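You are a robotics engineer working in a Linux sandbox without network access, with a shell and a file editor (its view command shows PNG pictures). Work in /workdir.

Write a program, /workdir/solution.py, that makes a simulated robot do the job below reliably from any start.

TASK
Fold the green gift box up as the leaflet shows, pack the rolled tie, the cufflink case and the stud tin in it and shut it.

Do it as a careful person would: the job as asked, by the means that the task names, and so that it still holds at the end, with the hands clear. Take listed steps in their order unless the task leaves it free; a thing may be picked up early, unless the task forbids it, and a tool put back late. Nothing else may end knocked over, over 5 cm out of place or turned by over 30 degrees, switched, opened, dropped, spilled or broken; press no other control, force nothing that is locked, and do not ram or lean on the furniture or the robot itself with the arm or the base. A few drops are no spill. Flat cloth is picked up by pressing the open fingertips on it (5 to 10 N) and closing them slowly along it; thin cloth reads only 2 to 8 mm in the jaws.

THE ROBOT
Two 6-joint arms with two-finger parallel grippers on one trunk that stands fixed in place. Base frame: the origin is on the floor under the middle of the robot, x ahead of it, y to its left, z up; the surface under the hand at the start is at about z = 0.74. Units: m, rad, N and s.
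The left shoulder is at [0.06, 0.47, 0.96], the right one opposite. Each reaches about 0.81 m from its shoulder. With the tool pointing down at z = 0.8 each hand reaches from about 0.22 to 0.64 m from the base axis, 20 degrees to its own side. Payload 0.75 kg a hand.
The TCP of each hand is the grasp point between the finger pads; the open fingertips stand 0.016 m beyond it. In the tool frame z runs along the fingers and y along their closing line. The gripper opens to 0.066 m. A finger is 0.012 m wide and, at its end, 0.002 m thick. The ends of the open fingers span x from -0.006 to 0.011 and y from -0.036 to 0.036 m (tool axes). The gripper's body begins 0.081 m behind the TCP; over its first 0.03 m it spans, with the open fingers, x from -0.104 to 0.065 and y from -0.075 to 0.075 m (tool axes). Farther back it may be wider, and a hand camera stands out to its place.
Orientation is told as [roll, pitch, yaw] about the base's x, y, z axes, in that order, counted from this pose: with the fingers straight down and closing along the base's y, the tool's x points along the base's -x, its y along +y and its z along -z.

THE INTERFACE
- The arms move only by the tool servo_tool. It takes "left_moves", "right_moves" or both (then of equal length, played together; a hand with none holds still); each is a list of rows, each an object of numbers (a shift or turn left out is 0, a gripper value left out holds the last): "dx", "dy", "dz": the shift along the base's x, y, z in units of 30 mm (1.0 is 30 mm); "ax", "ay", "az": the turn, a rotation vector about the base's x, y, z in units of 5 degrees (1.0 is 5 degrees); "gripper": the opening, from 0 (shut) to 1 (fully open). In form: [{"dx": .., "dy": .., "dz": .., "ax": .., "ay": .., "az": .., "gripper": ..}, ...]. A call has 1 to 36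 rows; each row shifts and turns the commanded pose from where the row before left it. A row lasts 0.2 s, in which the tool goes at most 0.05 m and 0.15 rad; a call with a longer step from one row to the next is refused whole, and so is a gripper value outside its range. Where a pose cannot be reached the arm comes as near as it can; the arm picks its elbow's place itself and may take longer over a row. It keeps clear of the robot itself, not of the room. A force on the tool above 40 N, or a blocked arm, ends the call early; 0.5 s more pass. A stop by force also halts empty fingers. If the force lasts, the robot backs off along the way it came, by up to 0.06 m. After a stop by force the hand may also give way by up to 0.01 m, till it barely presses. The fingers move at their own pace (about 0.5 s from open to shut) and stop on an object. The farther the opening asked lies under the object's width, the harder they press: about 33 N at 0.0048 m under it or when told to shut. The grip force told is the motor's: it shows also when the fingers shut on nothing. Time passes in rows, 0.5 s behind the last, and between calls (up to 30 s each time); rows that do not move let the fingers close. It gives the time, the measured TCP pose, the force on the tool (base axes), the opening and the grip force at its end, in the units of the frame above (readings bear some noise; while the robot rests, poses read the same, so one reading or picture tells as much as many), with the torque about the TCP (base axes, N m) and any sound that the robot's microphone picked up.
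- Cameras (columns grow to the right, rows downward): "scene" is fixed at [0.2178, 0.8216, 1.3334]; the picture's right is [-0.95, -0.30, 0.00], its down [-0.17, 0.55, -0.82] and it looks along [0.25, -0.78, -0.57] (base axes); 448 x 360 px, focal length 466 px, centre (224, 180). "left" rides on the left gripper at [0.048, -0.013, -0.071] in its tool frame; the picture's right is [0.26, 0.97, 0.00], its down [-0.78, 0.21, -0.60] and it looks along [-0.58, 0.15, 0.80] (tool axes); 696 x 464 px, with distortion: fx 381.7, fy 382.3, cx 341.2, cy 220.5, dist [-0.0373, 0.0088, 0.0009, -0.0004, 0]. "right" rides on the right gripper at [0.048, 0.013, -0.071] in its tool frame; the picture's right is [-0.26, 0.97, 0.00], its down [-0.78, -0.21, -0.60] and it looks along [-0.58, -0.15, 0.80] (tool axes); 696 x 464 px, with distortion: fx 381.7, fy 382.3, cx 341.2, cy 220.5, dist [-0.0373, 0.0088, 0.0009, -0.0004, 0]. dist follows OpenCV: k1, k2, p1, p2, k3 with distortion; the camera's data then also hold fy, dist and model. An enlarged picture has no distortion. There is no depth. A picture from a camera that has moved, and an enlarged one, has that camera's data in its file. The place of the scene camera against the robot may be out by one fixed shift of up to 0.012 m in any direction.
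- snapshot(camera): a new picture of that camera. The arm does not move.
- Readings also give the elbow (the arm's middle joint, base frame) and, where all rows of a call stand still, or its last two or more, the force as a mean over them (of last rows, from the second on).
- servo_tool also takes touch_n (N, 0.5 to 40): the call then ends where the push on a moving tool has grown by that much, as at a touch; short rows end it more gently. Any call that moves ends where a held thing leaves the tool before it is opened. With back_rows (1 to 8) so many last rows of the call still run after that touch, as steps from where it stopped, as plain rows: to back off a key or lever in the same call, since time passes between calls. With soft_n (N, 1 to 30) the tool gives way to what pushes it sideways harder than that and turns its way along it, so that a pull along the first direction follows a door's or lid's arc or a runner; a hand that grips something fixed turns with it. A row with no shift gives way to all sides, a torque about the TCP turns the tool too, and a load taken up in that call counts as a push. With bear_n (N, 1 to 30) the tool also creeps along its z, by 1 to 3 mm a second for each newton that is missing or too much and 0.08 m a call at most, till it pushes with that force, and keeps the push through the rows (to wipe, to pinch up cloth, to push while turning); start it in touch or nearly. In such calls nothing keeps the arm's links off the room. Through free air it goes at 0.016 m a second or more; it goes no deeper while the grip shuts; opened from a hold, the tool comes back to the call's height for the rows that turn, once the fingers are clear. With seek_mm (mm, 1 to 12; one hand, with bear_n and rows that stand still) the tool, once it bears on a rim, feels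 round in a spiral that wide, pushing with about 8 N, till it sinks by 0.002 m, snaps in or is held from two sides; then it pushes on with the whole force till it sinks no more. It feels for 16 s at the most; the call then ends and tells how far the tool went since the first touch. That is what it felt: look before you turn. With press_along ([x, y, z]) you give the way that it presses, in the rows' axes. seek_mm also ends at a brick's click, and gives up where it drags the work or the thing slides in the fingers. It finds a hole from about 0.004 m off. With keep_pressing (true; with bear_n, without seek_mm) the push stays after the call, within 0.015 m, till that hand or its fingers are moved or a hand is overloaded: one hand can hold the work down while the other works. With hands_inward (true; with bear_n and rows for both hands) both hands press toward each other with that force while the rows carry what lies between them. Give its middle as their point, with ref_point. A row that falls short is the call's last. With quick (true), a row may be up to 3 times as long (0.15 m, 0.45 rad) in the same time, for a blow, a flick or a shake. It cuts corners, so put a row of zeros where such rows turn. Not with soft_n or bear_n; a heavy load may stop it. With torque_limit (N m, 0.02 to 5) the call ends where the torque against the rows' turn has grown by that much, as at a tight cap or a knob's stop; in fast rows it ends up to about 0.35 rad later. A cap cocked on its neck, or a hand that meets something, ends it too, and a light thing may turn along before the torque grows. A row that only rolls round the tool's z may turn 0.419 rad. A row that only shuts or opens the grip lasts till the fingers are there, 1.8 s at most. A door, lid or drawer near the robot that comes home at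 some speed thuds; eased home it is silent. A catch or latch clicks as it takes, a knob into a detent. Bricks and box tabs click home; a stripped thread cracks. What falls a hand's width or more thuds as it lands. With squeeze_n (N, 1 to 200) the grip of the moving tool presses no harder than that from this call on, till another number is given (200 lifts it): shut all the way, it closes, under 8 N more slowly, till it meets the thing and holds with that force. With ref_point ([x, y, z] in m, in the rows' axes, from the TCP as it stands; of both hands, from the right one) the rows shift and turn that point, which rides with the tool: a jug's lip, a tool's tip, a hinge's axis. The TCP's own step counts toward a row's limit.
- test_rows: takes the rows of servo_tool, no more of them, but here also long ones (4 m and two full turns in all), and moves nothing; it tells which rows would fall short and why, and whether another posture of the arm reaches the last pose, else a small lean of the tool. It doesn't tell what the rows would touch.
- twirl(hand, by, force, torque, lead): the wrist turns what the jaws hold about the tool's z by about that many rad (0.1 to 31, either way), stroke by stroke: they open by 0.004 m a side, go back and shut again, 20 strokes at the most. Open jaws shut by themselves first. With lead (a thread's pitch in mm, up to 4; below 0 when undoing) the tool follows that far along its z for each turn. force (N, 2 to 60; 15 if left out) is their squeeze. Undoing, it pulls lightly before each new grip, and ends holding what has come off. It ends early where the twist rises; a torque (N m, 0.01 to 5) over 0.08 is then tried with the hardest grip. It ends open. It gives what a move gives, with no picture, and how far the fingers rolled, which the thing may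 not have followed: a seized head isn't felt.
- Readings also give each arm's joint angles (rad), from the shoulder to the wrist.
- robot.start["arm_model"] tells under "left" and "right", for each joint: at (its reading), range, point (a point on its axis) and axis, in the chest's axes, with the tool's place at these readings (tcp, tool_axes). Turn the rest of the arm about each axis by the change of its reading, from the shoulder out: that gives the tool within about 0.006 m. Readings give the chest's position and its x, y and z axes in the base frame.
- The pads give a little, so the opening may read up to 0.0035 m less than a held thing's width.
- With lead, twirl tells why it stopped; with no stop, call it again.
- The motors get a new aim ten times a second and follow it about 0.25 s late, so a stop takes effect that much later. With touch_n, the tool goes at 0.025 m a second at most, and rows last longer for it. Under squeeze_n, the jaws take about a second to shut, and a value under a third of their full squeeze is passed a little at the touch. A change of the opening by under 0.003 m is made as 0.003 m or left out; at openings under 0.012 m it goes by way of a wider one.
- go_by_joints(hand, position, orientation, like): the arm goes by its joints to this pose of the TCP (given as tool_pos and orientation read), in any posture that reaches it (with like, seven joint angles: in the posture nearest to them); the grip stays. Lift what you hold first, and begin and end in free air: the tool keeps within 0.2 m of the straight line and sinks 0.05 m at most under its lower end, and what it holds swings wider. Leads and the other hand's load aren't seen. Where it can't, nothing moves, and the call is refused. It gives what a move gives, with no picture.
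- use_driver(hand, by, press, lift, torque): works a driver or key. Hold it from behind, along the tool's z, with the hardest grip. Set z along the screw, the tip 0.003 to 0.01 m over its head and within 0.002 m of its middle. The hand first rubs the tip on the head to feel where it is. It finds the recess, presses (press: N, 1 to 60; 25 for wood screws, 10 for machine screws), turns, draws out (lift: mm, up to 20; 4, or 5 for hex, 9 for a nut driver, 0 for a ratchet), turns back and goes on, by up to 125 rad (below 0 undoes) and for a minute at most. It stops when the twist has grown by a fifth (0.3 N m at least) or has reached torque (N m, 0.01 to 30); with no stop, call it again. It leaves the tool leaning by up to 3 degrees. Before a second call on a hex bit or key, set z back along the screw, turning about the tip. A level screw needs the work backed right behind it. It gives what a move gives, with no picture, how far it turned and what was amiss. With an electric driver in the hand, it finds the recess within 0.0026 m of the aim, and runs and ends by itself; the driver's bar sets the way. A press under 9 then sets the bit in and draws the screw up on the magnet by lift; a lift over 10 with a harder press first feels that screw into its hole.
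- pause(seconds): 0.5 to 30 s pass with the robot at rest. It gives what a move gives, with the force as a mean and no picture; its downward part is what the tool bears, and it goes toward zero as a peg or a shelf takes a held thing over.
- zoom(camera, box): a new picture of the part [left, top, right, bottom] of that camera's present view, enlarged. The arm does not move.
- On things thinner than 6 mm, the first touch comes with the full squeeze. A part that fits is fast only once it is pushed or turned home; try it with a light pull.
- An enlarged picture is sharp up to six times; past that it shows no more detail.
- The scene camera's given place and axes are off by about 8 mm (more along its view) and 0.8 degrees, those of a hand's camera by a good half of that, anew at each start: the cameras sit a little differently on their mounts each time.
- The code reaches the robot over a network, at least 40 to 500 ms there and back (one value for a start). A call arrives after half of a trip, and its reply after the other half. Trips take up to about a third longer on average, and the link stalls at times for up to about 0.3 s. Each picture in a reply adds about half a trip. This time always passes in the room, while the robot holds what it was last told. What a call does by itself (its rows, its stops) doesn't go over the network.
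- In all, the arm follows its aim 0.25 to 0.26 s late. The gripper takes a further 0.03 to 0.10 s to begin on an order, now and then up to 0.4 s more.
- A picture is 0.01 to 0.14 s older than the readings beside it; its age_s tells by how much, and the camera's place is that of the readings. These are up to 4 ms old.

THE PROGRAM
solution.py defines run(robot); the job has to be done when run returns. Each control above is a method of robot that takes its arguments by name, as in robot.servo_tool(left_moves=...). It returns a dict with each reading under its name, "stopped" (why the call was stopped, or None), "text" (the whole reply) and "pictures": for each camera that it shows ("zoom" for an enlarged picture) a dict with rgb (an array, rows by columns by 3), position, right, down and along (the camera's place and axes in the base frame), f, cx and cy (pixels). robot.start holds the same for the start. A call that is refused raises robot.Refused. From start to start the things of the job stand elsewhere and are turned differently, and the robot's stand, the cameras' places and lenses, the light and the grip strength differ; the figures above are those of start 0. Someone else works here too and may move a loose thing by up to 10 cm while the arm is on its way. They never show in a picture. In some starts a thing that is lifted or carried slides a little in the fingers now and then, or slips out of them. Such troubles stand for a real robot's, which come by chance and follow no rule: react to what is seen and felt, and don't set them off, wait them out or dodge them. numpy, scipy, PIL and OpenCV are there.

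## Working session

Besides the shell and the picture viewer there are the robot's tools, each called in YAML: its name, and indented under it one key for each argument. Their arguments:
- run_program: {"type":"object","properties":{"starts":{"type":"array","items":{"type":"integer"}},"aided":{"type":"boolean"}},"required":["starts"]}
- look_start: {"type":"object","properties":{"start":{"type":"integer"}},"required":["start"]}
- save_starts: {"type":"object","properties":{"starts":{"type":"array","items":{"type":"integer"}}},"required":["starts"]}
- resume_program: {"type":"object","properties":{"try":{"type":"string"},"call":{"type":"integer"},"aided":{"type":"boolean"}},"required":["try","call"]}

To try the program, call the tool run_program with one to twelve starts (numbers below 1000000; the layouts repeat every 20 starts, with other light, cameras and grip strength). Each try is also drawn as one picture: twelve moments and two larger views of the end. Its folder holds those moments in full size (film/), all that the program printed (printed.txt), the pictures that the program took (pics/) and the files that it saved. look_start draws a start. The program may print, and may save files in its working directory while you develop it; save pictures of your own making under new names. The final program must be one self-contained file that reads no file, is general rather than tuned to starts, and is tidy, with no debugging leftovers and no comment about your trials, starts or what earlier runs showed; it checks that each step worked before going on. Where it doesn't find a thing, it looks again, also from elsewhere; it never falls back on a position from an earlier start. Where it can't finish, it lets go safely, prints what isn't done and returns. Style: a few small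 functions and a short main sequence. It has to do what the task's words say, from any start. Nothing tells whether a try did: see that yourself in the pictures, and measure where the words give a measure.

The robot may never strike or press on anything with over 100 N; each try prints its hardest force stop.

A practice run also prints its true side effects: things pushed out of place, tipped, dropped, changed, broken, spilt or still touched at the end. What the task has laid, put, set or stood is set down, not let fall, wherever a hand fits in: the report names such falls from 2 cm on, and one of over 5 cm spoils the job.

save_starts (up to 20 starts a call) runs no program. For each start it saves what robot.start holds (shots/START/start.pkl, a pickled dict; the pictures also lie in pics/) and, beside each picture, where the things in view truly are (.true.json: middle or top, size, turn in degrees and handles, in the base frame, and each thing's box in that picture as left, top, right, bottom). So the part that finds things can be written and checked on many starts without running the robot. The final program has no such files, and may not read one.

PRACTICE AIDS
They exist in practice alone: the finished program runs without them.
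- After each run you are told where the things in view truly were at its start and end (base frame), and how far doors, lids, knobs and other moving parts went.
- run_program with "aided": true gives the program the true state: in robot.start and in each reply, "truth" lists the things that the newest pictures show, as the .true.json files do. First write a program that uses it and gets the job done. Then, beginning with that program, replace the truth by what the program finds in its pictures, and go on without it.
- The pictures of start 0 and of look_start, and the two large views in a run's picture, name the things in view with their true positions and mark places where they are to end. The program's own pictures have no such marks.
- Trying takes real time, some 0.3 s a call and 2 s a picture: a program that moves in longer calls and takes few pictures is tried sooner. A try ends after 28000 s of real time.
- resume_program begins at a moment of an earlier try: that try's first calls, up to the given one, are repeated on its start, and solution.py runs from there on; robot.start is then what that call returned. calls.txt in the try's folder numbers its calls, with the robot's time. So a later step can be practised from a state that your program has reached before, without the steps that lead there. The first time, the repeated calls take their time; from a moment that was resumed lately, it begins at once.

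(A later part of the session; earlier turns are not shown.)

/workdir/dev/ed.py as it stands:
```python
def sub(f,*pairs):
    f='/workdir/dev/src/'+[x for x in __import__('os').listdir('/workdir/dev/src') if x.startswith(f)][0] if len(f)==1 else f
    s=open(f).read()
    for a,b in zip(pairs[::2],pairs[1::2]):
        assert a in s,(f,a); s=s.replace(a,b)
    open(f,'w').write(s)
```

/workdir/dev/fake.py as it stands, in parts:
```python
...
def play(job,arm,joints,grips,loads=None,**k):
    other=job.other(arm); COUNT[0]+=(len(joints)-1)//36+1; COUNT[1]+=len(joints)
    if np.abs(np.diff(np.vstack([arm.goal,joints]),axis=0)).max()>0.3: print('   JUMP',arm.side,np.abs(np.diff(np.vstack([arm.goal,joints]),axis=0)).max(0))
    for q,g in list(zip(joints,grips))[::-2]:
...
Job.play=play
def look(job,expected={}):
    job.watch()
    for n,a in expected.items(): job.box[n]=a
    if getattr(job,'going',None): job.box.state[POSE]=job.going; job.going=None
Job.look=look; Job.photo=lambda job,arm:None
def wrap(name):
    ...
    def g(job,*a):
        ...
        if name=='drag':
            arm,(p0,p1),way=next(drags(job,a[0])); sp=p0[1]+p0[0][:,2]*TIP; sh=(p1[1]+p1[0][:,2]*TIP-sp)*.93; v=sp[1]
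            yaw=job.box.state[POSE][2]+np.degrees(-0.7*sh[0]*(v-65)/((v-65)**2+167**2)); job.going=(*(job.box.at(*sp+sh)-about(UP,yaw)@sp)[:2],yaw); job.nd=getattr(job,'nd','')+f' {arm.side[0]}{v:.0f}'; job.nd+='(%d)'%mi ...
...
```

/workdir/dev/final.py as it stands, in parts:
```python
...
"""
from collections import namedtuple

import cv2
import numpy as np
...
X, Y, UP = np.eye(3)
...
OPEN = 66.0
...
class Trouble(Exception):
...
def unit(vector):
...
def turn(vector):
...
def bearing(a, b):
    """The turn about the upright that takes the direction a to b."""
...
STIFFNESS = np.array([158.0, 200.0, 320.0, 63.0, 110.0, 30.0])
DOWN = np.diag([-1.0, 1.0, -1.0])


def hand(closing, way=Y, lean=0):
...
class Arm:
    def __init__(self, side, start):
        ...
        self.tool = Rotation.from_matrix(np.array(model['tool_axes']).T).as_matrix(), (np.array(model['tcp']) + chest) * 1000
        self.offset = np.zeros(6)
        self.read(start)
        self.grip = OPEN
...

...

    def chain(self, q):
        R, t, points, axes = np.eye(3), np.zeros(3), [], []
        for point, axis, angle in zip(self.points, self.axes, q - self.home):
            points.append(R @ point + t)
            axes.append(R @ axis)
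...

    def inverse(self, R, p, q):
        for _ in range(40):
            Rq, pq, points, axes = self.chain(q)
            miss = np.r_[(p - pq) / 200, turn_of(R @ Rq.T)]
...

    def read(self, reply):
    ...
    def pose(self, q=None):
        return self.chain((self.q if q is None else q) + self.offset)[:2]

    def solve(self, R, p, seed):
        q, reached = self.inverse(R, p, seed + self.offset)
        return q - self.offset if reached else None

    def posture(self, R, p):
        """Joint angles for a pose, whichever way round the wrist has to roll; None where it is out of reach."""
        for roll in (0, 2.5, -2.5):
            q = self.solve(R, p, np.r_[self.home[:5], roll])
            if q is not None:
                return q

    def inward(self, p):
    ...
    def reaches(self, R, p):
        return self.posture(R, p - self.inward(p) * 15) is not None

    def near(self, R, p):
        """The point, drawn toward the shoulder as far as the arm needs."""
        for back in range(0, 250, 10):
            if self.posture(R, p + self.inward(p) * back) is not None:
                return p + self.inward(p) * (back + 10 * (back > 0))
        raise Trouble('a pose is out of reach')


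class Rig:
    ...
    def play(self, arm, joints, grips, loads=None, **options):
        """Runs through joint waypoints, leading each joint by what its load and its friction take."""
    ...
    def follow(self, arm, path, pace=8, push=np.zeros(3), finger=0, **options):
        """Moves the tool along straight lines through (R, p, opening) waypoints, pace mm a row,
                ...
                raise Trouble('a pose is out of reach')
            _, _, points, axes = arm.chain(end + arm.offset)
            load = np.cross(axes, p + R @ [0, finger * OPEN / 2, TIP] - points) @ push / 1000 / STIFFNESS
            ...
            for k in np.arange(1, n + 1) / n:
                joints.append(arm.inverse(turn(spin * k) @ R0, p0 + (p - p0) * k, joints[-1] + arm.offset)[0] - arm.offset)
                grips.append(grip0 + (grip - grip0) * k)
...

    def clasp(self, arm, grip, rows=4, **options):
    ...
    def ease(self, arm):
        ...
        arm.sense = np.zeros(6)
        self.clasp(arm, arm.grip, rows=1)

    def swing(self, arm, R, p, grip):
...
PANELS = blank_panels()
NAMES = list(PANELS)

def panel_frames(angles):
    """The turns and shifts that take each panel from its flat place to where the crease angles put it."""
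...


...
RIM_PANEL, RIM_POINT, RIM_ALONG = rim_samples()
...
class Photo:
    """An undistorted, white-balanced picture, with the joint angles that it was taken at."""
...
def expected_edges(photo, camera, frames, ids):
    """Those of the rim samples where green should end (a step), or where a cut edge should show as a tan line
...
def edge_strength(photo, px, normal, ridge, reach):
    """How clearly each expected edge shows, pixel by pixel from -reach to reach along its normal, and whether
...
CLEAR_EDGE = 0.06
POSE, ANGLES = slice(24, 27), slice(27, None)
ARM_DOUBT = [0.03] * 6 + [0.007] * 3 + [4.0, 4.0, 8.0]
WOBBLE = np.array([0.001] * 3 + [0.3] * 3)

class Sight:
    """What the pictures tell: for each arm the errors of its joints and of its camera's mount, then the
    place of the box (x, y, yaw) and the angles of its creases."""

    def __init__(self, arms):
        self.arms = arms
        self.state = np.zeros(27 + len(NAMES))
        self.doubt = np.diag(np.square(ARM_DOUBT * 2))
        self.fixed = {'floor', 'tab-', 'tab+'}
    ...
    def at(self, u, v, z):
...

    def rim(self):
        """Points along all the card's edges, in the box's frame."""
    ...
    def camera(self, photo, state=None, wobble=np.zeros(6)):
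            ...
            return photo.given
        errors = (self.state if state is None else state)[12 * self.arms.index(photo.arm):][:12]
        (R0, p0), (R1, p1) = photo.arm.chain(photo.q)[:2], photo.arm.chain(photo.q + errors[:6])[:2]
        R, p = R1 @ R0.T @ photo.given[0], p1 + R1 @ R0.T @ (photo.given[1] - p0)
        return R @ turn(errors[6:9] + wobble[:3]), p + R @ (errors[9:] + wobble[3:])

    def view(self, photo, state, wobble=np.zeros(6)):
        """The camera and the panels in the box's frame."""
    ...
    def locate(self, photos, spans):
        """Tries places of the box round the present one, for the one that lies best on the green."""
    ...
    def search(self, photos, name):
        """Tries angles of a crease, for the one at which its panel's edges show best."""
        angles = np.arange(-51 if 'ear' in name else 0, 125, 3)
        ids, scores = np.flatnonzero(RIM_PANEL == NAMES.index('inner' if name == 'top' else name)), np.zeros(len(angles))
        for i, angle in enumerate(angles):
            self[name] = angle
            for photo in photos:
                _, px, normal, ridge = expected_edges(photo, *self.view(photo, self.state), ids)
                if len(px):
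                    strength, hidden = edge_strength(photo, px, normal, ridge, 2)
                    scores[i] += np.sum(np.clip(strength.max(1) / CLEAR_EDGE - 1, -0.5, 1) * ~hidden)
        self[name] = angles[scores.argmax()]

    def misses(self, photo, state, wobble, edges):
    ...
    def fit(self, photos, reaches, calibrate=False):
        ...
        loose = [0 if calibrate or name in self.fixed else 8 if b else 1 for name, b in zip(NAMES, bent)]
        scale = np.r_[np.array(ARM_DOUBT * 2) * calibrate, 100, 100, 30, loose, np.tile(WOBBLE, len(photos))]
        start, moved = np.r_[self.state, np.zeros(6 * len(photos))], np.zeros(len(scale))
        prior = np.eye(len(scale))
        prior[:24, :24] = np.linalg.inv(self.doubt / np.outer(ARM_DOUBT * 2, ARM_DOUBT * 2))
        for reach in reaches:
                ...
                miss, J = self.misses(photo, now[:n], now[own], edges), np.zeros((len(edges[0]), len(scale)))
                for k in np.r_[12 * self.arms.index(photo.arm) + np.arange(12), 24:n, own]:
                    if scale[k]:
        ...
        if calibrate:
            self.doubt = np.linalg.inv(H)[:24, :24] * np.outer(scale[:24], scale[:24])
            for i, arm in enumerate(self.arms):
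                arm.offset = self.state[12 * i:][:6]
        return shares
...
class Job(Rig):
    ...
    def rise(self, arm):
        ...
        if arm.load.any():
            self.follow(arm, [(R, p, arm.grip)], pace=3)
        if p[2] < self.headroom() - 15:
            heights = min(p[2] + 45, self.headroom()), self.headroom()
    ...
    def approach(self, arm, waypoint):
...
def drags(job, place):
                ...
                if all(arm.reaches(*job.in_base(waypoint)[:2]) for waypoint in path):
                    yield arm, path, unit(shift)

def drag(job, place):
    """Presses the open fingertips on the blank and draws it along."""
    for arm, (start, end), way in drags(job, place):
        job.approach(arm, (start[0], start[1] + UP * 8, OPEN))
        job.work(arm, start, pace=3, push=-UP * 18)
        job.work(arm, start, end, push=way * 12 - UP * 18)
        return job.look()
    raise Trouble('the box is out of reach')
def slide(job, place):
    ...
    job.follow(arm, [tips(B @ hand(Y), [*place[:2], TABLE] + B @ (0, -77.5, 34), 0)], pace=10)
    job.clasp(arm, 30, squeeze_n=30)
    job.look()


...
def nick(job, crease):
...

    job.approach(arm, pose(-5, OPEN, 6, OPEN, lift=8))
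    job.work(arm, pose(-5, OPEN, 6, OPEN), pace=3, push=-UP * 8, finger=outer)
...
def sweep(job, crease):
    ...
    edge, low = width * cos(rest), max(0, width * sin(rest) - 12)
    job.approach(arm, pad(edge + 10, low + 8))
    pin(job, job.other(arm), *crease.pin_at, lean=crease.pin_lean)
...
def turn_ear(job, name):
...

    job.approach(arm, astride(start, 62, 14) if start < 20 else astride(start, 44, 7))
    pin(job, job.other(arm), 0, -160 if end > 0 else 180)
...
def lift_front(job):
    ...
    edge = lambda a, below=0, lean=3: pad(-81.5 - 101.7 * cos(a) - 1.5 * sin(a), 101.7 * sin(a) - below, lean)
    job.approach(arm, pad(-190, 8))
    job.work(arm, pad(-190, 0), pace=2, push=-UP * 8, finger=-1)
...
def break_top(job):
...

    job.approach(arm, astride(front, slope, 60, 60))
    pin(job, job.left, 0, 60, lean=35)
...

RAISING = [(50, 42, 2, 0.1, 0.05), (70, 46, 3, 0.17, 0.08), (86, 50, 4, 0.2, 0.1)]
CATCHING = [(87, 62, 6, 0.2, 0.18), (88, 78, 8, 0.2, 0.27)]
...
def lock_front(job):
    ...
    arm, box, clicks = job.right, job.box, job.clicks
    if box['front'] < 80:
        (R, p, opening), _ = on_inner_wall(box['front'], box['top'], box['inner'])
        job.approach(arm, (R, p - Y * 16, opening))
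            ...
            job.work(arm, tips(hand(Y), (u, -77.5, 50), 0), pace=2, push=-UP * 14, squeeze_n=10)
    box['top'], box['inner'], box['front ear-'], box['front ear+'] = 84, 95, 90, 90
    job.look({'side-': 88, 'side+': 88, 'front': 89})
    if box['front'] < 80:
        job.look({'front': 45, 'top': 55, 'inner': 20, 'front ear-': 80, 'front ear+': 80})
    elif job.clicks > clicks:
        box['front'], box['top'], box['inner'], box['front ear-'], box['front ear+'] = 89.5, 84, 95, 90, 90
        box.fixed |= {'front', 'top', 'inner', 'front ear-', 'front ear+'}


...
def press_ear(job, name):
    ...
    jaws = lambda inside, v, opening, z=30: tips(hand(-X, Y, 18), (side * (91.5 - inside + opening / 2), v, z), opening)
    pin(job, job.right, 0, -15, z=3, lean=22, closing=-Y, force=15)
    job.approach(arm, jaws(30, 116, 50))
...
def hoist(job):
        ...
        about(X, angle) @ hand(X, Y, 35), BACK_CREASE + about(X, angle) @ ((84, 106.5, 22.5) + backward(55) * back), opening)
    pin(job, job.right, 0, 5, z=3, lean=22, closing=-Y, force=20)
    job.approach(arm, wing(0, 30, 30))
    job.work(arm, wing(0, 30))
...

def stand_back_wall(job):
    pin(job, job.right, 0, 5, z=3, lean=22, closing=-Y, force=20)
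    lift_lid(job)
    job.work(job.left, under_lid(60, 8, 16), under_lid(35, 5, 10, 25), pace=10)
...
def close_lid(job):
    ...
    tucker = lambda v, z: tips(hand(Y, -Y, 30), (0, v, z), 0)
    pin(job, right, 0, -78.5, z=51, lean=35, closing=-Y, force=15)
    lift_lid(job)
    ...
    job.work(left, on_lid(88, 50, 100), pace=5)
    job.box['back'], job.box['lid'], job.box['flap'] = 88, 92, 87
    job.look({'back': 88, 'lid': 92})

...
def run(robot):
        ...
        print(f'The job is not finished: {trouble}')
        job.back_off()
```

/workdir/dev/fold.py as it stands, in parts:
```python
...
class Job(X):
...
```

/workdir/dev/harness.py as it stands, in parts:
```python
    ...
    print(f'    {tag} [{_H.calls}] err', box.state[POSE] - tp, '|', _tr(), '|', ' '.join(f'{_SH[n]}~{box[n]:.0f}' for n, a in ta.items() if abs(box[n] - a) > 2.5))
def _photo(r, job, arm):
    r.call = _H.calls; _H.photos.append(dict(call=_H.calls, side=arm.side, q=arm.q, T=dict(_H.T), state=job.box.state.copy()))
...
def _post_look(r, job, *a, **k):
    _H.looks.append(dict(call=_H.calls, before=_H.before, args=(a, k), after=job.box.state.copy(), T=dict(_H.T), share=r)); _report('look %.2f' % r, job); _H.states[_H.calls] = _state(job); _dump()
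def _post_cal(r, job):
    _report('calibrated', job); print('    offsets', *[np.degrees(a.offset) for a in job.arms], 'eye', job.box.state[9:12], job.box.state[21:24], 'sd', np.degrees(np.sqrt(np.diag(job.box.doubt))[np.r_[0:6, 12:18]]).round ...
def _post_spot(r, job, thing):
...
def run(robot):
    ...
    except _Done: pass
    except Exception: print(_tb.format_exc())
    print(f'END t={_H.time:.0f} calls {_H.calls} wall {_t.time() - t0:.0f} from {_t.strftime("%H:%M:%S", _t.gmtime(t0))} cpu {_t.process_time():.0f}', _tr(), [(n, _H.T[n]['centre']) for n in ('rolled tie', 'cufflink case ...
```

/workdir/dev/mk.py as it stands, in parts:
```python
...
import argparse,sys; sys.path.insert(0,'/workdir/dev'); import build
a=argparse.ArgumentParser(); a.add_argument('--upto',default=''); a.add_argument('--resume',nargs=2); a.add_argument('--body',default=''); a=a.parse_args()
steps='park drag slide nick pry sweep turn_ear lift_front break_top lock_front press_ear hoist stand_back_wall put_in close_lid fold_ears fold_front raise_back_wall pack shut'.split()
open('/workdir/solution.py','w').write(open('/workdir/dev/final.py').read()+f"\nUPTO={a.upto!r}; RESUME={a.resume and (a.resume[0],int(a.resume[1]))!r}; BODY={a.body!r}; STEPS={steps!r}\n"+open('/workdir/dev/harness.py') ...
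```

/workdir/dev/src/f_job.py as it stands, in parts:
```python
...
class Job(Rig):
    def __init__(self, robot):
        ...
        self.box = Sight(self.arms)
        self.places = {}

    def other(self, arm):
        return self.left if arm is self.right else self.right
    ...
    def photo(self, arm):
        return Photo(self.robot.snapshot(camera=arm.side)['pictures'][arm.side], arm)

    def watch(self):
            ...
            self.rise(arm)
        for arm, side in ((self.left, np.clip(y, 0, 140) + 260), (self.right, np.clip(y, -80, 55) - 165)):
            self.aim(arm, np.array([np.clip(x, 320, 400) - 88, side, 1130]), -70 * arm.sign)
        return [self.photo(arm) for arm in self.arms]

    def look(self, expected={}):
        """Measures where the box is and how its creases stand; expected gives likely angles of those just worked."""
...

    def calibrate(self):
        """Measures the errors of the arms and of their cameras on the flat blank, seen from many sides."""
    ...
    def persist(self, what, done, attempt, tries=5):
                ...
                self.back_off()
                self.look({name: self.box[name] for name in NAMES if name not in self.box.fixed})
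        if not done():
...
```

```bash
cd /workdir/dev
python3 - <<'E'
from ed import sub
sub('b',
"DOWN = np.diag([-1.0, 1.0, -1.0])\n","DOWN = np.diag([-1.0, 1.0, -1.0])\nEXACT = np.zeros(11)\n",
"        self.offset = np.zeros(6)\n","        self.errors = EXACT\n",
'''    def chain(self, q):
        R, t, points, axes = np.eye(3), np.zeros(3), [], []
        for point, axis, angle in zip(self.points, self.axes, q - self.home):
''','''    def chain(self, q, errors=EXACT):
        """The tool's pose and the joints' points and axes; errors are the joints' offsets, the base's tilt and its shift."""
        R, points, axes = turn([*errors[6:8], 0]), [], []
        t = self.points[1] - R @ self.points[1] + errors[8:]
        for point, axis, angle in zip(self.points, self.axes, q + errors[:6] - self.home):
''',
"    def inverse(self, R, p, q):","    def inverse(self, R, p, q, errors=EXACT):",
"Rq, pq, points, axes = self.chain(q)","Rq, pq, points, axes = self.chain(q, errors)",
"self.chain((self.q if q is None else q) + self.offset)[:2]","self.chain(self.q if q is None else q, self.errors)[:2]",
'''        q, reached = self.inverse(R, p, seed + self.offset)
        return q - self.offset if reached else None
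''','''        q, reached = self.inverse(R, p, seed, self.errors)
        return q if reached else None
''',
'''    def posture(self, R, p):
        """Joint angles for a pose, whichever way round the wrist has to roll; None where it is out of reach."""
''','''    def posture(self, R, p, elbow=32):
        """Joint angles for a pose, whichever way round the wrist has to roll; None where it is out of reach.
        The elbow stays bent, since a stretched arm reads its own friction as a great force."""
''',
'''            if q is not None:
                return q
''','''            if q is not None:
                return q if q[2] > np.radians(elbow) else None
''',
"return self.posture(R, p - self.inward(p) * 15) is not None","return self.posture(R, p) is not None",
'''        for back in range(0, 250, 10):
            if self.posture(R, p + self.inward(p) * back) is not None:
                return p + self.inward(p) * (back + 10 * (back > 0))
''','''        for back in range(0, 250, 10):
            if self.posture(R, p + self.inward(p) * back, elbow=38) is not None:
                return p + self.inward(p) * back
''',
"arm.chain(end + arm.offset)","arm.chain(end, arm.errors)",
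"joints[-1] + arm.offset)[0] - arm.offset)","joints[-1], arm.errors)[0])",
)
sub('d',
'''POSE, ANGLES = slice(24, 27), slice(27, None)
ARM_DOUBT = [0.03] * 6 + [0.007] * 3 + [4.0, 4.0, 8.0]
''','''ARM_DOUBT = np.tile([0.03] * 6 + [0.009] * 2 + [3.0] * 3 + [0.007] * 3 + [4.0, 4.0, 8.0], 2)
ARMS, POSE, ANGLES = slice(0, 34), slice(34, 37), slice(37, None)
''',
"for each arm the errors of its joints and of its camera's mount","for each arm its errors and those of its camera's mount",
"np.zeros(27 + len(NAMES))","np.zeros(ANGLES.start + len(NAMES))",
"np.diag(np.square(ARM_DOUBT * 2))","np.diag(ARM_DOUBT ** 2)",
'''[12 * self.arms.index(photo.arm):][:12]
        (R0, p0), (R1, p1) = photo.arm.chain(photo.q)[:2], photo.arm.chain(photo.q + errors[:6])[:2]''','''[self.share_of(photo.arm)]
        (R0, p0), (R1, p1) = photo.arm.chain(photo.q)[:2], photo.arm.chain(photo.q, errors[:11])[:2]''',
"turn(errors[6:9] + wobble[:3]), p + R @ (errors[9:] + wobble[3:])","turn(errors[11:14] + wobble[:3]), p + R @ (errors[14:] + wobble[3:])",
'''    def rim(self):''','''    def share_of(self, arm):
        return np.arange(ARMS.stop).reshape(2, -1)[self.arms.index(arm)]

    def rim(self):''',
'''        angles = np.arange(-51 if 'ear' in name else 0, 125, 3)
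        ids, scores = np.flatnonzero(RIM_PANEL == NAMES.index('inner' if name == 'top' else name)), np.zeros(len(angles))
        for i, angle in enumerate(angles):
            self[name] = angle
            for photo in photos:
                _, px, normal, ridge = expected_edges(photo, *self.view(photo, self.state), ids)
                if len(px):
                    strength, hidden = edge_strength(photo, px, normal, ridge, 2)
                    scores[i] += np.sum(np.clip(strength.max(1) / CLEAR_EDGE - 1, -0.5, 1) * ~hidden)
        self[name] = angles[scores.argmax()]
''','''        angles, scores = np.r_[self[name], np.arange(-51 if 'ear' in name else 0, 125, 3)], []
        ids = np.flatnonzero(np.isin(RIM_PANEL, [NAMES.index(each) for each in offspring(name)]))
        for self[name] in angles:
            scores.append(self.evidence(photos, ids) - 3 * bool(scores))
        self[name] = angles[np.argmax(scores)]

    def evidence(self, photos, ids=np.arange(len(RIM_PANEL))):
        """The count of the expected edges that show, less those that are missing."""
        total = 0
        for photo in photos:
            _, px, normal, ridge = expected_edges(photo, *self.view(photo, self.state), ids)
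            if len(px):
                strength, hidden = edge_strength(photo, px, normal, ridge, 2)
                total += np.sum(np.clip(strength.max(1) / CLEAR_EDGE - 1, -0.8, 1) * ~hidden)
        return total
''',
"for the one at which its panel's edges show best","for the one at which the edges beyond it show best",
"np.array(ARM_DOUBT * 2) * calibrate","ARM_DOUBT * calibrate",
"prior[:24, :24] = np.linalg.inv(self.doubt / np.outer(ARM_DOUBT * 2, ARM_DOUBT * 2))","prior[ARMS, ARMS] = np.linalg.inv(self.doubt / np.outer(ARM_DOUBT, ARM_DOUBT))",
"np.r_[12 * self.arms.index(photo.arm) + np.arange(12), 24:n, own]","np.r_[self.share_of(photo.arm), ARMS.stop:n, own]",
'''np.linalg.inv(H)[:24, :24] * np.outer(scale[:24], scale[:24])
            for i, arm in enumerate(self.arms):
                arm.offset = self.state[12 * i:][:6]''','''np.linalg.inv(H)[ARMS, ARMS] * np.outer(ARM_DOUBT, ARM_DOUBT)
            for arm in self.arms:
                arm.errors = self.state[self.share_of(arm)][:11]''',
)
sub('c','''def panel_frames(angles):''','''def offspring(name):
    """A panel and all that hang on it."""
    return [name] + [each for child in NAMES if PANELS[child][0] == name for each in offspring(child)]


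def panel_frames(angles):''')
sub('f',
"        self.places = {}\n","        self.places = {}\n        self.expected = {}\n",
'''        return Photo(self.robot.snapshot(camera''','''        self.clasp(arm, arm.grip, rows=1)
        return Photo(self.robot.snapshot(camera''',
'''        for arm, side in ((self.left, np.clip(y, 0, 140) + 260), (self.right, np.clip(y, -80, 55) - 165)):
            self.aim(arm, np.array([np.clip(x, 320, 400) - 88, side, 1130]), -70 * arm.sign)
''','''        self.aim(self.left, np.array([np.clip(x, 320, 380) + 50, np.clip(y, 0, 140) + 260, 1130]), -100)
        self.aim(self.right, np.array([np.clip(x, 320, 400) - 88, np.clip(y, -80, 55) - 165, 1130]), 70)
''')
s=open('src/f_job.py').read(); a=s.index("    def look(self"); b=s.index("    def calibrate")
s=s[:a]+'''    def interpret(self, photos, spans):
        """Fits the box to the pictures, both as the last step should have left it and as it was before; keeps the better."""
        box, before, guesses = self.box, self.box.state, []
        for outcome in [self.expected, {}] if self.expected else [{}]:
            box.state = before.copy()
            for name, angle in outcome.items():
                box[name] = angle
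            box.locate(photos, spans)
            box.fit(photos, (16, 10, 6))
            for name in list(self.expected) * 2:
                box.search(photos, name)
            share = np.mean(box.fit(photos, (8, 5, 3, 3)))
            guesses.append((box.evidence(photos), share, box.state))
        box.state = before
        return max(guesses, key=lambda guess: guess[0])

    def look(self):
        """Measures where the box is and how its creases stand, searching farther round where it does not show well."""
        for _ in range(2):
            photos, guesses = self.watch(), []
            for spans in (0, 0, 0), (120, 120, 24), (260, 260, 60):
                guesses.append(self.interpret(photos, spans))
                if guesses[-1][1] > 0.72:
                    break
            _, share, self.box.state = max(guesses, key=lambda guess: guess[0])
            if share > 0.5:
                self.expected = {}
                return share
        raise Trouble('the box was lost from sight')

'''+s[b:]
s=s.replace("self.look({name: self.box[name] for name in NAMES if name not in self.box.fixed})","self.look()")
open('src/f_job.py','w').write(s)
E
grep -n "look(" src/*.py
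```

```text
src/f_job.py:90:    def look(self):
src/f_job.py:142:                self.look()
src/h_creases.py:41:        return job.look()
src/h_creases.py:52:    job.look()
src/h_creases.py:98:    job.look({crease.name: 4})
src/h_creases.py:120:    job.look({crease.name: crease.rests_at, **{name: -30 for name in NAMES if PANELS[name][0] == crease.name}})
src/i_walls.py:21:    job.look({PANELS[name][0]: job.box[PANELS[name][0]], name: 78})
src/i_walls.py:55:    job.look({'front': 41, 'top': 5})
src/i_walls.py:71:    job.look({'front': 22, 'top': 37, 'inner': 1})
src/i_walls.py:113:    job.look({'side-': 88, 'side+': 88, 'front': 89})
src/i_walls.py:115:        job.look({'front': 45, 'top': 55, 'inner': 20, 'front ear-': 80, 'front ear+': 80})
src/j_lid.py:24:    job.look({name: 95})
src/j_lid.py:42:    job.look({'back': 14, 'lid': 0})
src/j_lid.py:73:    job.look({'back': 31, 'lid': 3})
src/j_lid.py:122:    job.look({'back': 88, 'lid': 92})
src/z_main.py:8:        job.look()
```

```bash
cd /workdir/dev && python3 - <<'E'
from ed import sub
sub('f',"        self.expected = {}\n\n    def other","        self.outcomes = ()\n\n    def other",
"                self.expected = {}\n","                self.outcomes = ()\n",
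"for outcome in [self.expected, {}] if self.expected else [{}]:","for outcome in *self.outcomes, {}:",
"for name in list(self.expected) * 2:","for name in [name for name in NAMES if any(name in outcome for outcome in self.outcomes)] * 2:",
"both as the last step should have left it and as it was before; keeps the better","as the last step may have left it and as it was before; gives the best fit",
"    def interpret(self",'''    def expect(self, *outcomes):
        """Notes the crease angles that the coming step is likely to leave."""
        self.outcomes = outcomes

    def interpret(self''')
sub('h',
"    job.approach(arm, pose(-5, OPEN, 6, OPEN, lift=8))","    job.expect({crease.name: 4})\n    job.approach(arm, pose(-5, OPEN, 6, OPEN, lift=8))",
"job.look({crease.name: 4})","job.look()",
"    job.approach(arm, pad(edge + 10, low + 8))","    job.expect({crease.name: crease.rests_at, **{ear: -30 for ear in offspring(crease.name)[1:]}})\n    job.approach(arm, pad(edge + 10, low + 8))",
"job.look({crease.name: crease.rests_at, **{name: -30 for name in NAMES if PANELS[name][0] == crease.name}})","job.look()",
"                    yield arm, path, unit(shift)","                    yield arm, path, spot, shift, trailing",
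'''    for arm, (start, end), way in drags(job, place):''','''    for arm, (start, end), spot, shift, trailing in drags(job, place):''',
"push=way * 12 - UP * 18)\n","push=unit(shift) * 12 - UP * 18)\n        job.box.state[POSE] = *job.box.at(*spot + shift / 1.06 - trailing @ spot)[:2], bearing(X, job.box.axes @ trailing @ X)\n",
"    job.clasp(arm, 30, squeeze_n=30)\n    job.look()","    job.clasp(arm, 30, squeeze_n=30)\n    job.box.state[POSE] = place\n    job.look()")
sub('i',
"    job.approach(arm, astride(start, 62, 14)","    job.expect({PANELS[name][0]: job.box[PANELS[name][0]], name: 78})\n    job.approach(arm, astride(start, 62, 14)",
"job.look({PANELS[name][0]: job.box[PANELS[name][0]], name: 78})","job.look()",
"    job.approach(arm, pad(-190, 8))","    job.expect({'front': 41, 'top': 5})\n    job.approach(arm, pad(-190, 8))",
"job.look({'front': 41, 'top': 5})","job.look()",
"    job.approach(arm, astride(front, slope, 60, 60))","    job.expect({'front': 22, 'top': 37, 'inner': 1})\n    job.approach(arm, astride(front, slope, 60, 60))",
"job.look({'front': 22, 'top': 37, 'inner': 1})","job.look()",
"    if box['front'] < 80:\n        (R, p","    job.expect({**LOCKED, 'side-': 88, 'side+': 88}, {'front': 45, 'top': 55, 'inner': 20})\n    if box['front'] < 80:\n        (R, p",
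'''    box['top'], box['inner'], box['front ear-'], box['front ear+'] = 84, 95, 90, 90
    job.look({'side-': 88, 'side+': 88, 'front': 89})
    if box['front'] < 80:
        job.look({'front': 45, 'top': 55, 'inner': 20, 'front ear-': 80, 'front ear+': 80})
    elif job.clicks > clicks:
        box['front'], box['top'], box['inner'], box['front ear-'], box['front ear+'] = 89.5, 84, 95, 90, 90
        box.fixed |= {'front', 'top', 'inner', 'front ear-', 'front ear+'}
''','''    job.look()
    if box['front'] > 80 and job.clicks > clicks:
        for name, angle in LOCKED.items():
            box[name] = angle
        box.fixed |= set(LOCKED)
''',
"RAISING = [","LOCKED = {'front': 89.5, 'top': 84, 'inner': 95, 'front ear-': 90, 'front ear+': 90}\nRAISING = [")
sub('j',
"    pin(job, job.right, 0, -15,","    job.expect({name: 95})\n    pin(job, job.right, 0, -15,","job.look({name: 95})","job.look()",
"    pin(job, job.right, 0, 5, z=3, lean=22, closing=-Y, force=20)\n    job.approach(arm, wing","    job.expect({'back': 14, 'lid': 0})\n    pin(job, job.right, 0, 5, z=3, lean=22, closing=-Y, force=20)\n    job.approach(arm, wing","job.look({'back': 14, 'lid': 0})","job.look()",
"def stand_back_wall(job):\n","def stand_back_wall(job):\n    job.expect({'back': 31, 'lid': 3})\n","job.look({'back': 31, 'lid': 3})","job.look()",
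"    pin(job, right, 0, -78.5,","    job.expect({'back': 88, 'lid': 92, 'flap': 87}, {'back': 55, 'lid': 45})\n    pin(job, right, 0, -78.5,",
"    job.box['back'], job.box['lid'], job.box['flap'] = 88, 92, 87\n    job.look({'back': 88, 'lid': 92})","    job.look()")
sub('/workdir/dev/harness.py',
"*[np.degrees(a.offset) for a in job.arms], 'eye', job.box.state[9:12], job.box.state[21:24], 'sd', np.degrees(np.sqrt(np.diag(job.box.doubt))[np.r_[0:6, 12:18]]).round(2).tolist())",
"*[np.r_[np.degrees(a.errors[:8]), a.errors[8:]] for a in job.arms], 'eye', job.box.state[14:17], job.box.state[31:34])\n    if _true_pose() is not None: job.bias = job.box.state[POSE] - _true_pose()",
"_report('look %.2f' % r, job); ","_report('look %.2f' % r, job); _cheat(job); ",
"def _photo(r","""def _cheat(job):
    tp, ta, box = _true_pose(), _true_angles(), job.box
    if not CHEAT or tp is None or not hasattr(job, 'bias'): return
    if np.abs(box.state[POSE] - tp - job.bias).max() > 5: print('    CHEAT pose'); box.state[POSE] = tp + job.bias
    for n, a in ta.items():
        if abs(box[n] - a) > 7 and n not in box.fixed: print('    CHEAT', n); box[n] = a
def _photo(r""")
sub('/workdir/dev/mk.py',"a=a.parse_args()","a.add_argument('--cheat',action='store_true'); a=a.parse_args()","BODY={a.body!r};","BODY={a.body!r}; CHEAT={a.cheat};")
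sub('/workdir/dev/fake.py',"def look(job,expected={}):\n    job.watch()\n    for n,a in expected.items(): job.box[n]=a\n","def look(job):\n    job.watch()\n    for n,a in (job.outcomes or [{}])[0].items(): job.box[n]=a\n    job.outcomes=()\n",
"arm,(p0,p1),way=next","arm,(p0,p1),*_=next")
E
python3 fake.py 3 6 12 18 11 2>&1 | cut -c1-220; cat > t10.py <<'E'
from off import *
# calibration offline from a run's first 12 photos
for name in sys.argv[1:]:
    r=Run(name); calls=sorted(r.meta)[:12]; photos=[r.photo(c) for c in calls]; tp=true_pose(r.meta[calls[0]]['T']); box=Sight(r.arms)
    box.state[POSE]=r.meta[calls[0]]['state'][24:27]; photos=[p for p in photos if p.q[2]>.5]
    print(name,np.round(box.fit(photos,(50,40,25,15,8,4,3,3),calibrate=True),2).tolist(),box.state[POSE]-tp,*[np.r_[np.degrees(a.errors[:8]),a.errors[8:]] for a in r.arms],box.state[14:17],box.state[31:34])
E
python3 t10.py 068_start3 069_start3 068_start6 069_start6 068_start12 068_start18 | sed 's/  */ /g; s/, / /g'
```

```text
start 3
  cal {}
  park rolled tie {'r-leaf': (-87, np.str_('finger'))}
  parked [array([ 550., -290.]), array([ 370., -290.]), array([ 460., -290.])]
  nick side- {'r-plate': (11, np.str_('rail'))}
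  sweep side- {'r-plate': (11, np.str_('rail'))}
  turn_ear front ear+ {'r-leaf': (25, np.str_('finger'))}
  sweep wing+ {'hands': (11, 'cam/d405')}
  nick wing- {'l-plate': (16, np.str_('rail'))}
  sweep wing- {'l-plate': (16, np.str_('rail')), 'hands': (1, 'rail/d405')}
  sweep flap {'hands': (14, 'rail/d405')}
  press_ear back ear- {'l-plate': (16, np.str_('rail'))}
[605, 5357]
start 6
  cal {}
   JUMP right [0.  0.1 0.1 0.3 0.1 0.4]
  park cufflink case {'r-leaf': (-82, np.str_('d405'))}
  parked [array([ 360., -290.]), array([ 550., -290.]), array([ 450., -290.])]
  drag (330, 55, 0) {'l-leaf': (2, np.str_('finger'))}
  nick side- {'r-plate': (15, np.str_('rail'))}
  sweep side- {'r-plate': (15, np.str_('rail'))}
  sweep wing+ {'hands': (11, 'cam/d405')}
  nick wing- {'l-plate': (16, np.str_('rail'))}
  sweep wing- {'l-plate': (16, np.str_('rail')), 'hands': (1, 'rail/d405')}
  sweep flap {'hands': (14, 'rail/d405')}
  press_ear back ear- {'l-plate': (16, np.str_('rail'))}
[1193, 10621]
start 12
  cal {}
  park cufflink case {'r-leaf': (-3, np.str_('finger'))}
  park rolled tie {'r-leaf': (-69, np.str_('d405'))}
  parked [array([ 450., -290.]), array([ 550., -290.]), array([ 360., -290.])]
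  drag (330, 55, 0) {'l-leaf': (-106, np.str_('finger'))}
  drag (330, 55, 0) {'r-plate': (15, np.str_('rail'))}
  nick side- {'r-plate': (15, np.str_('rail'))}
  sweep side- {'r-plate': (16, np.str_('rail'))}
  sweep wing+ {'hands': (11, 'cam/d405')}
  nick wing- {'l-plate': (16, np.str_('rail'))}
  sweep wing- {'l-plate': (16, np.str_('rail')), 'hands': (1, 'rail/d405')}
  sweep flap {'hands': (14, 'rail/d405')}
  press_ear back ear- {'l-plate': (16, np.str_('rail'))}
[1813, 16152]
start 18
  cal {}
  park stud tin {'r-leaf': (-56, np.str_('d405'))}
  parked [array([ 572., -323.]), array([ 317., -360.]), array([ 490., -290.])]
  nick side- {'r-plate': (15, np.str_('rail'))}
  sweep side- {'r-plate': (16, np.str_('rail'))}
  turn_ear back ear- {'l-plate': (23, np.str_('finger'))}
  sweep wing+ {'hands': (11, 'cam/d405')}
  nick wing- {'l-plate': (16, np.str_('rail'))}
  sweep wing- {'l-plate': (16, np.str_('rail')), 'hands': (1, 'rail/d405')}
  sweep flap {'hands': (14, 'rail/d405')}
  press_ear back ear- {'l-plate': (16, np.str_('rail'))}
[2377, 21262]
start 11
  cal {}
  parked [array([ 550., -290.]), array([ 370., -290.]), array([ 460., -290.])]
  nick side- {'r-plate': (15, np.str_('rail'))}
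  sweep side- {'r-plate': (16, np.str_('rail'))}
  turn_ear back ear- {'l-plate': (23, np.str_('finger'))}
  sweep wing+ {'hands': (11, 'cam/d405')}
  nick wing- {'l-plate': (16, np.str_('rail'))}
  sweep wing- {'l-plate': (16, np.str_('rail')), 'hands': (1, 'rail/d405')}
  sweep flap {'hands': (14, 'rail/d405')}
  press_ear back ear- {'l-plate': (16, np.str_('rail'))}
[2966, 26485]
068_start3 [0.92 0.92 0.8 0.82 0.86 0.92 0.9 0.91 0.86 0.89 0.93] [-2.6 -2.3 -0.8] [-0.3 -0.2 0.1 2.4 -0.3 -2.7 -0.1 0.1 0. 0.3 1.1] [-0.3 -0. 0.3 -1.3 2.4 -0.2 -0. 0.1 -0. -0.3 0.1] [-4.3 5.6 1.7] [ 1.9 -2.5 0.2]
069_start3 [0.93 0.92 0.81 0.81 0.86 0.92 0.87 0.92 0.89 0.89 0.93] [-2.5 -2.4 -0.8] [-0.3 -0.2 0.1 2.4 -0.3 -2.7 -0.1 0.1 0. 0.4 0.7] [-0.3 -0.1 0.3 -1.3 2.4 -0.1 -0.1 0.1 -0. -0.3 -0.1] [-4.1 5.6 1.5] [ 1.9 -2.3 0.1]
068_start6 [0.93 0.95 0.94 0.9 0.9 0.91 0.89 0.95 0.88 0.91] [0.2 4. 0.3] [-0.7 -0.5 -0.5 1. 1.5 4.2 -0.4 0.8 0.1 2.3 -0.6] [-0.4 -0.2 -0.5 3. -0.6 -1.8 0. 0.3 -0. -2.3 -1.4] [-1. -3.1 0.8] [-0.6 2. -0.2]
069_start6 [0.93 0.95 0.91 0.9 0.91 0.9 0.89 0.95 0.89 0.91] [0.1 3.8 0.4] [-0.7 -0.4 -0.5 1. 1.5 4.3 -0.4 0.7 0.1 2.3 -0.7] [-0.5 -0.1 -0.5 3. -0.6 -1.9 0.1 0.2 -0. -2.3 -1.7] [-1. -3.2 0.7] [-0.5 2. -0.5]
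068_start12 [0.89 0.95 0.85 0.92 0.89 0.94 0.9 0.94 0.89 0.89 0.94] [5.3 1. 0.1] [-0.6 0.3 0.4 1.5 -1.5 0.8 -0.1 -0.4 0. 0.7 1.2] [-0.4 0. 0.1 1.2 -1.7 -0.9 0.2 0. -0. -0.7 -1.3] [-4.7 0.8 0.1] [-2.5 0.2 -2. ]
068_start18 [0.93 0.94 0.94 0.9 0.91 0.91 0.88 0.91 0.91 0.93] [ 0.9 -0.2 -0.3] [-0.1 0.1 -0.2 0.3 -0.3 1.5 -0.2 0.1 0.2 0.4 0.2] [ 1.1 -0.1 -0.2 -2.9 -0.3 -1.8 -0.3 0.1 -0.2 -0.4 -0.1] [ 4.4 0.2 -1.7] [-0.1 0.7 11.5]
```

```bash
cd /workdir/dev && sed -i "s/print('   JUMP',arm.side,np.abs(np.diff(np.vstack(\[arm.goal,joints\]),axis=0)).max(0))/print('   JUMP',arm.side,[f.name for f in __import__('traceback').extract_stack()[-5:-1]],np.degrees(np.vstack([arm.goal,joints])).round()[max(0,np.abs(np.diff(np.vstack([arm.goal,joints]),axis=0)).max(1).argmax()-2):][:6])/" fake.py && python3 fake.py -p 6 | head -12
```

```text
start 6
  cal {}
   JUMP right ['g', 'park', 'move_thing', 'follow'] [[ 25.  41.  86.  23.  20. -33.]
 [ 25.  40.  89.  18.  17. -24.]
 [ 27.  39.  90.   1.  16.  -2.]
 [ 28.  39.  89. -16.  17.  22.]
 [ 28.  38.  92. -21.  16.  29.]
 [ 28.  37.  94. -27.  16.  36.]]
  park cufflink case {'r-leaf': (-82, np.str_('d405'))}
  parked [array([ 360., -290.]), array([ 550., -290.]), array([ 450., -290.])]
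  drag (330, 55, 0) {'l-leaf': (2, np.str_('finger'))}
  drags  l55(323) r-130(360)
```

```bash
cd /workdir/dev && python3 - <<'E'
from ed import sub
sub('f',"            self.follow(arm, [(R, p, arm.grip)], pace=3)\n        if p[2]","            self.play(arm, np.linspace(arm.goal + arm.load, arm.q, 6)[1:], [arm.grip] * 5)\n        if p[2]")
sub('z',"        job.back_off()","        with suppress(Trouble, robot.Refused):\n            job.back_off()")
sub('a',"from collections import namedtuple\n","from collections import namedtuple\nfrom contextlib import suppress\n")
sub('/workdir/dev/harness.py',"    except Exception: print(_tb.format_exc())","    except Exception: print(_tb.format_exc()[-900:])")
E
cd .. && python3 dev/mk.py --cheat --upto fold_front
```

```text
(no output)
```

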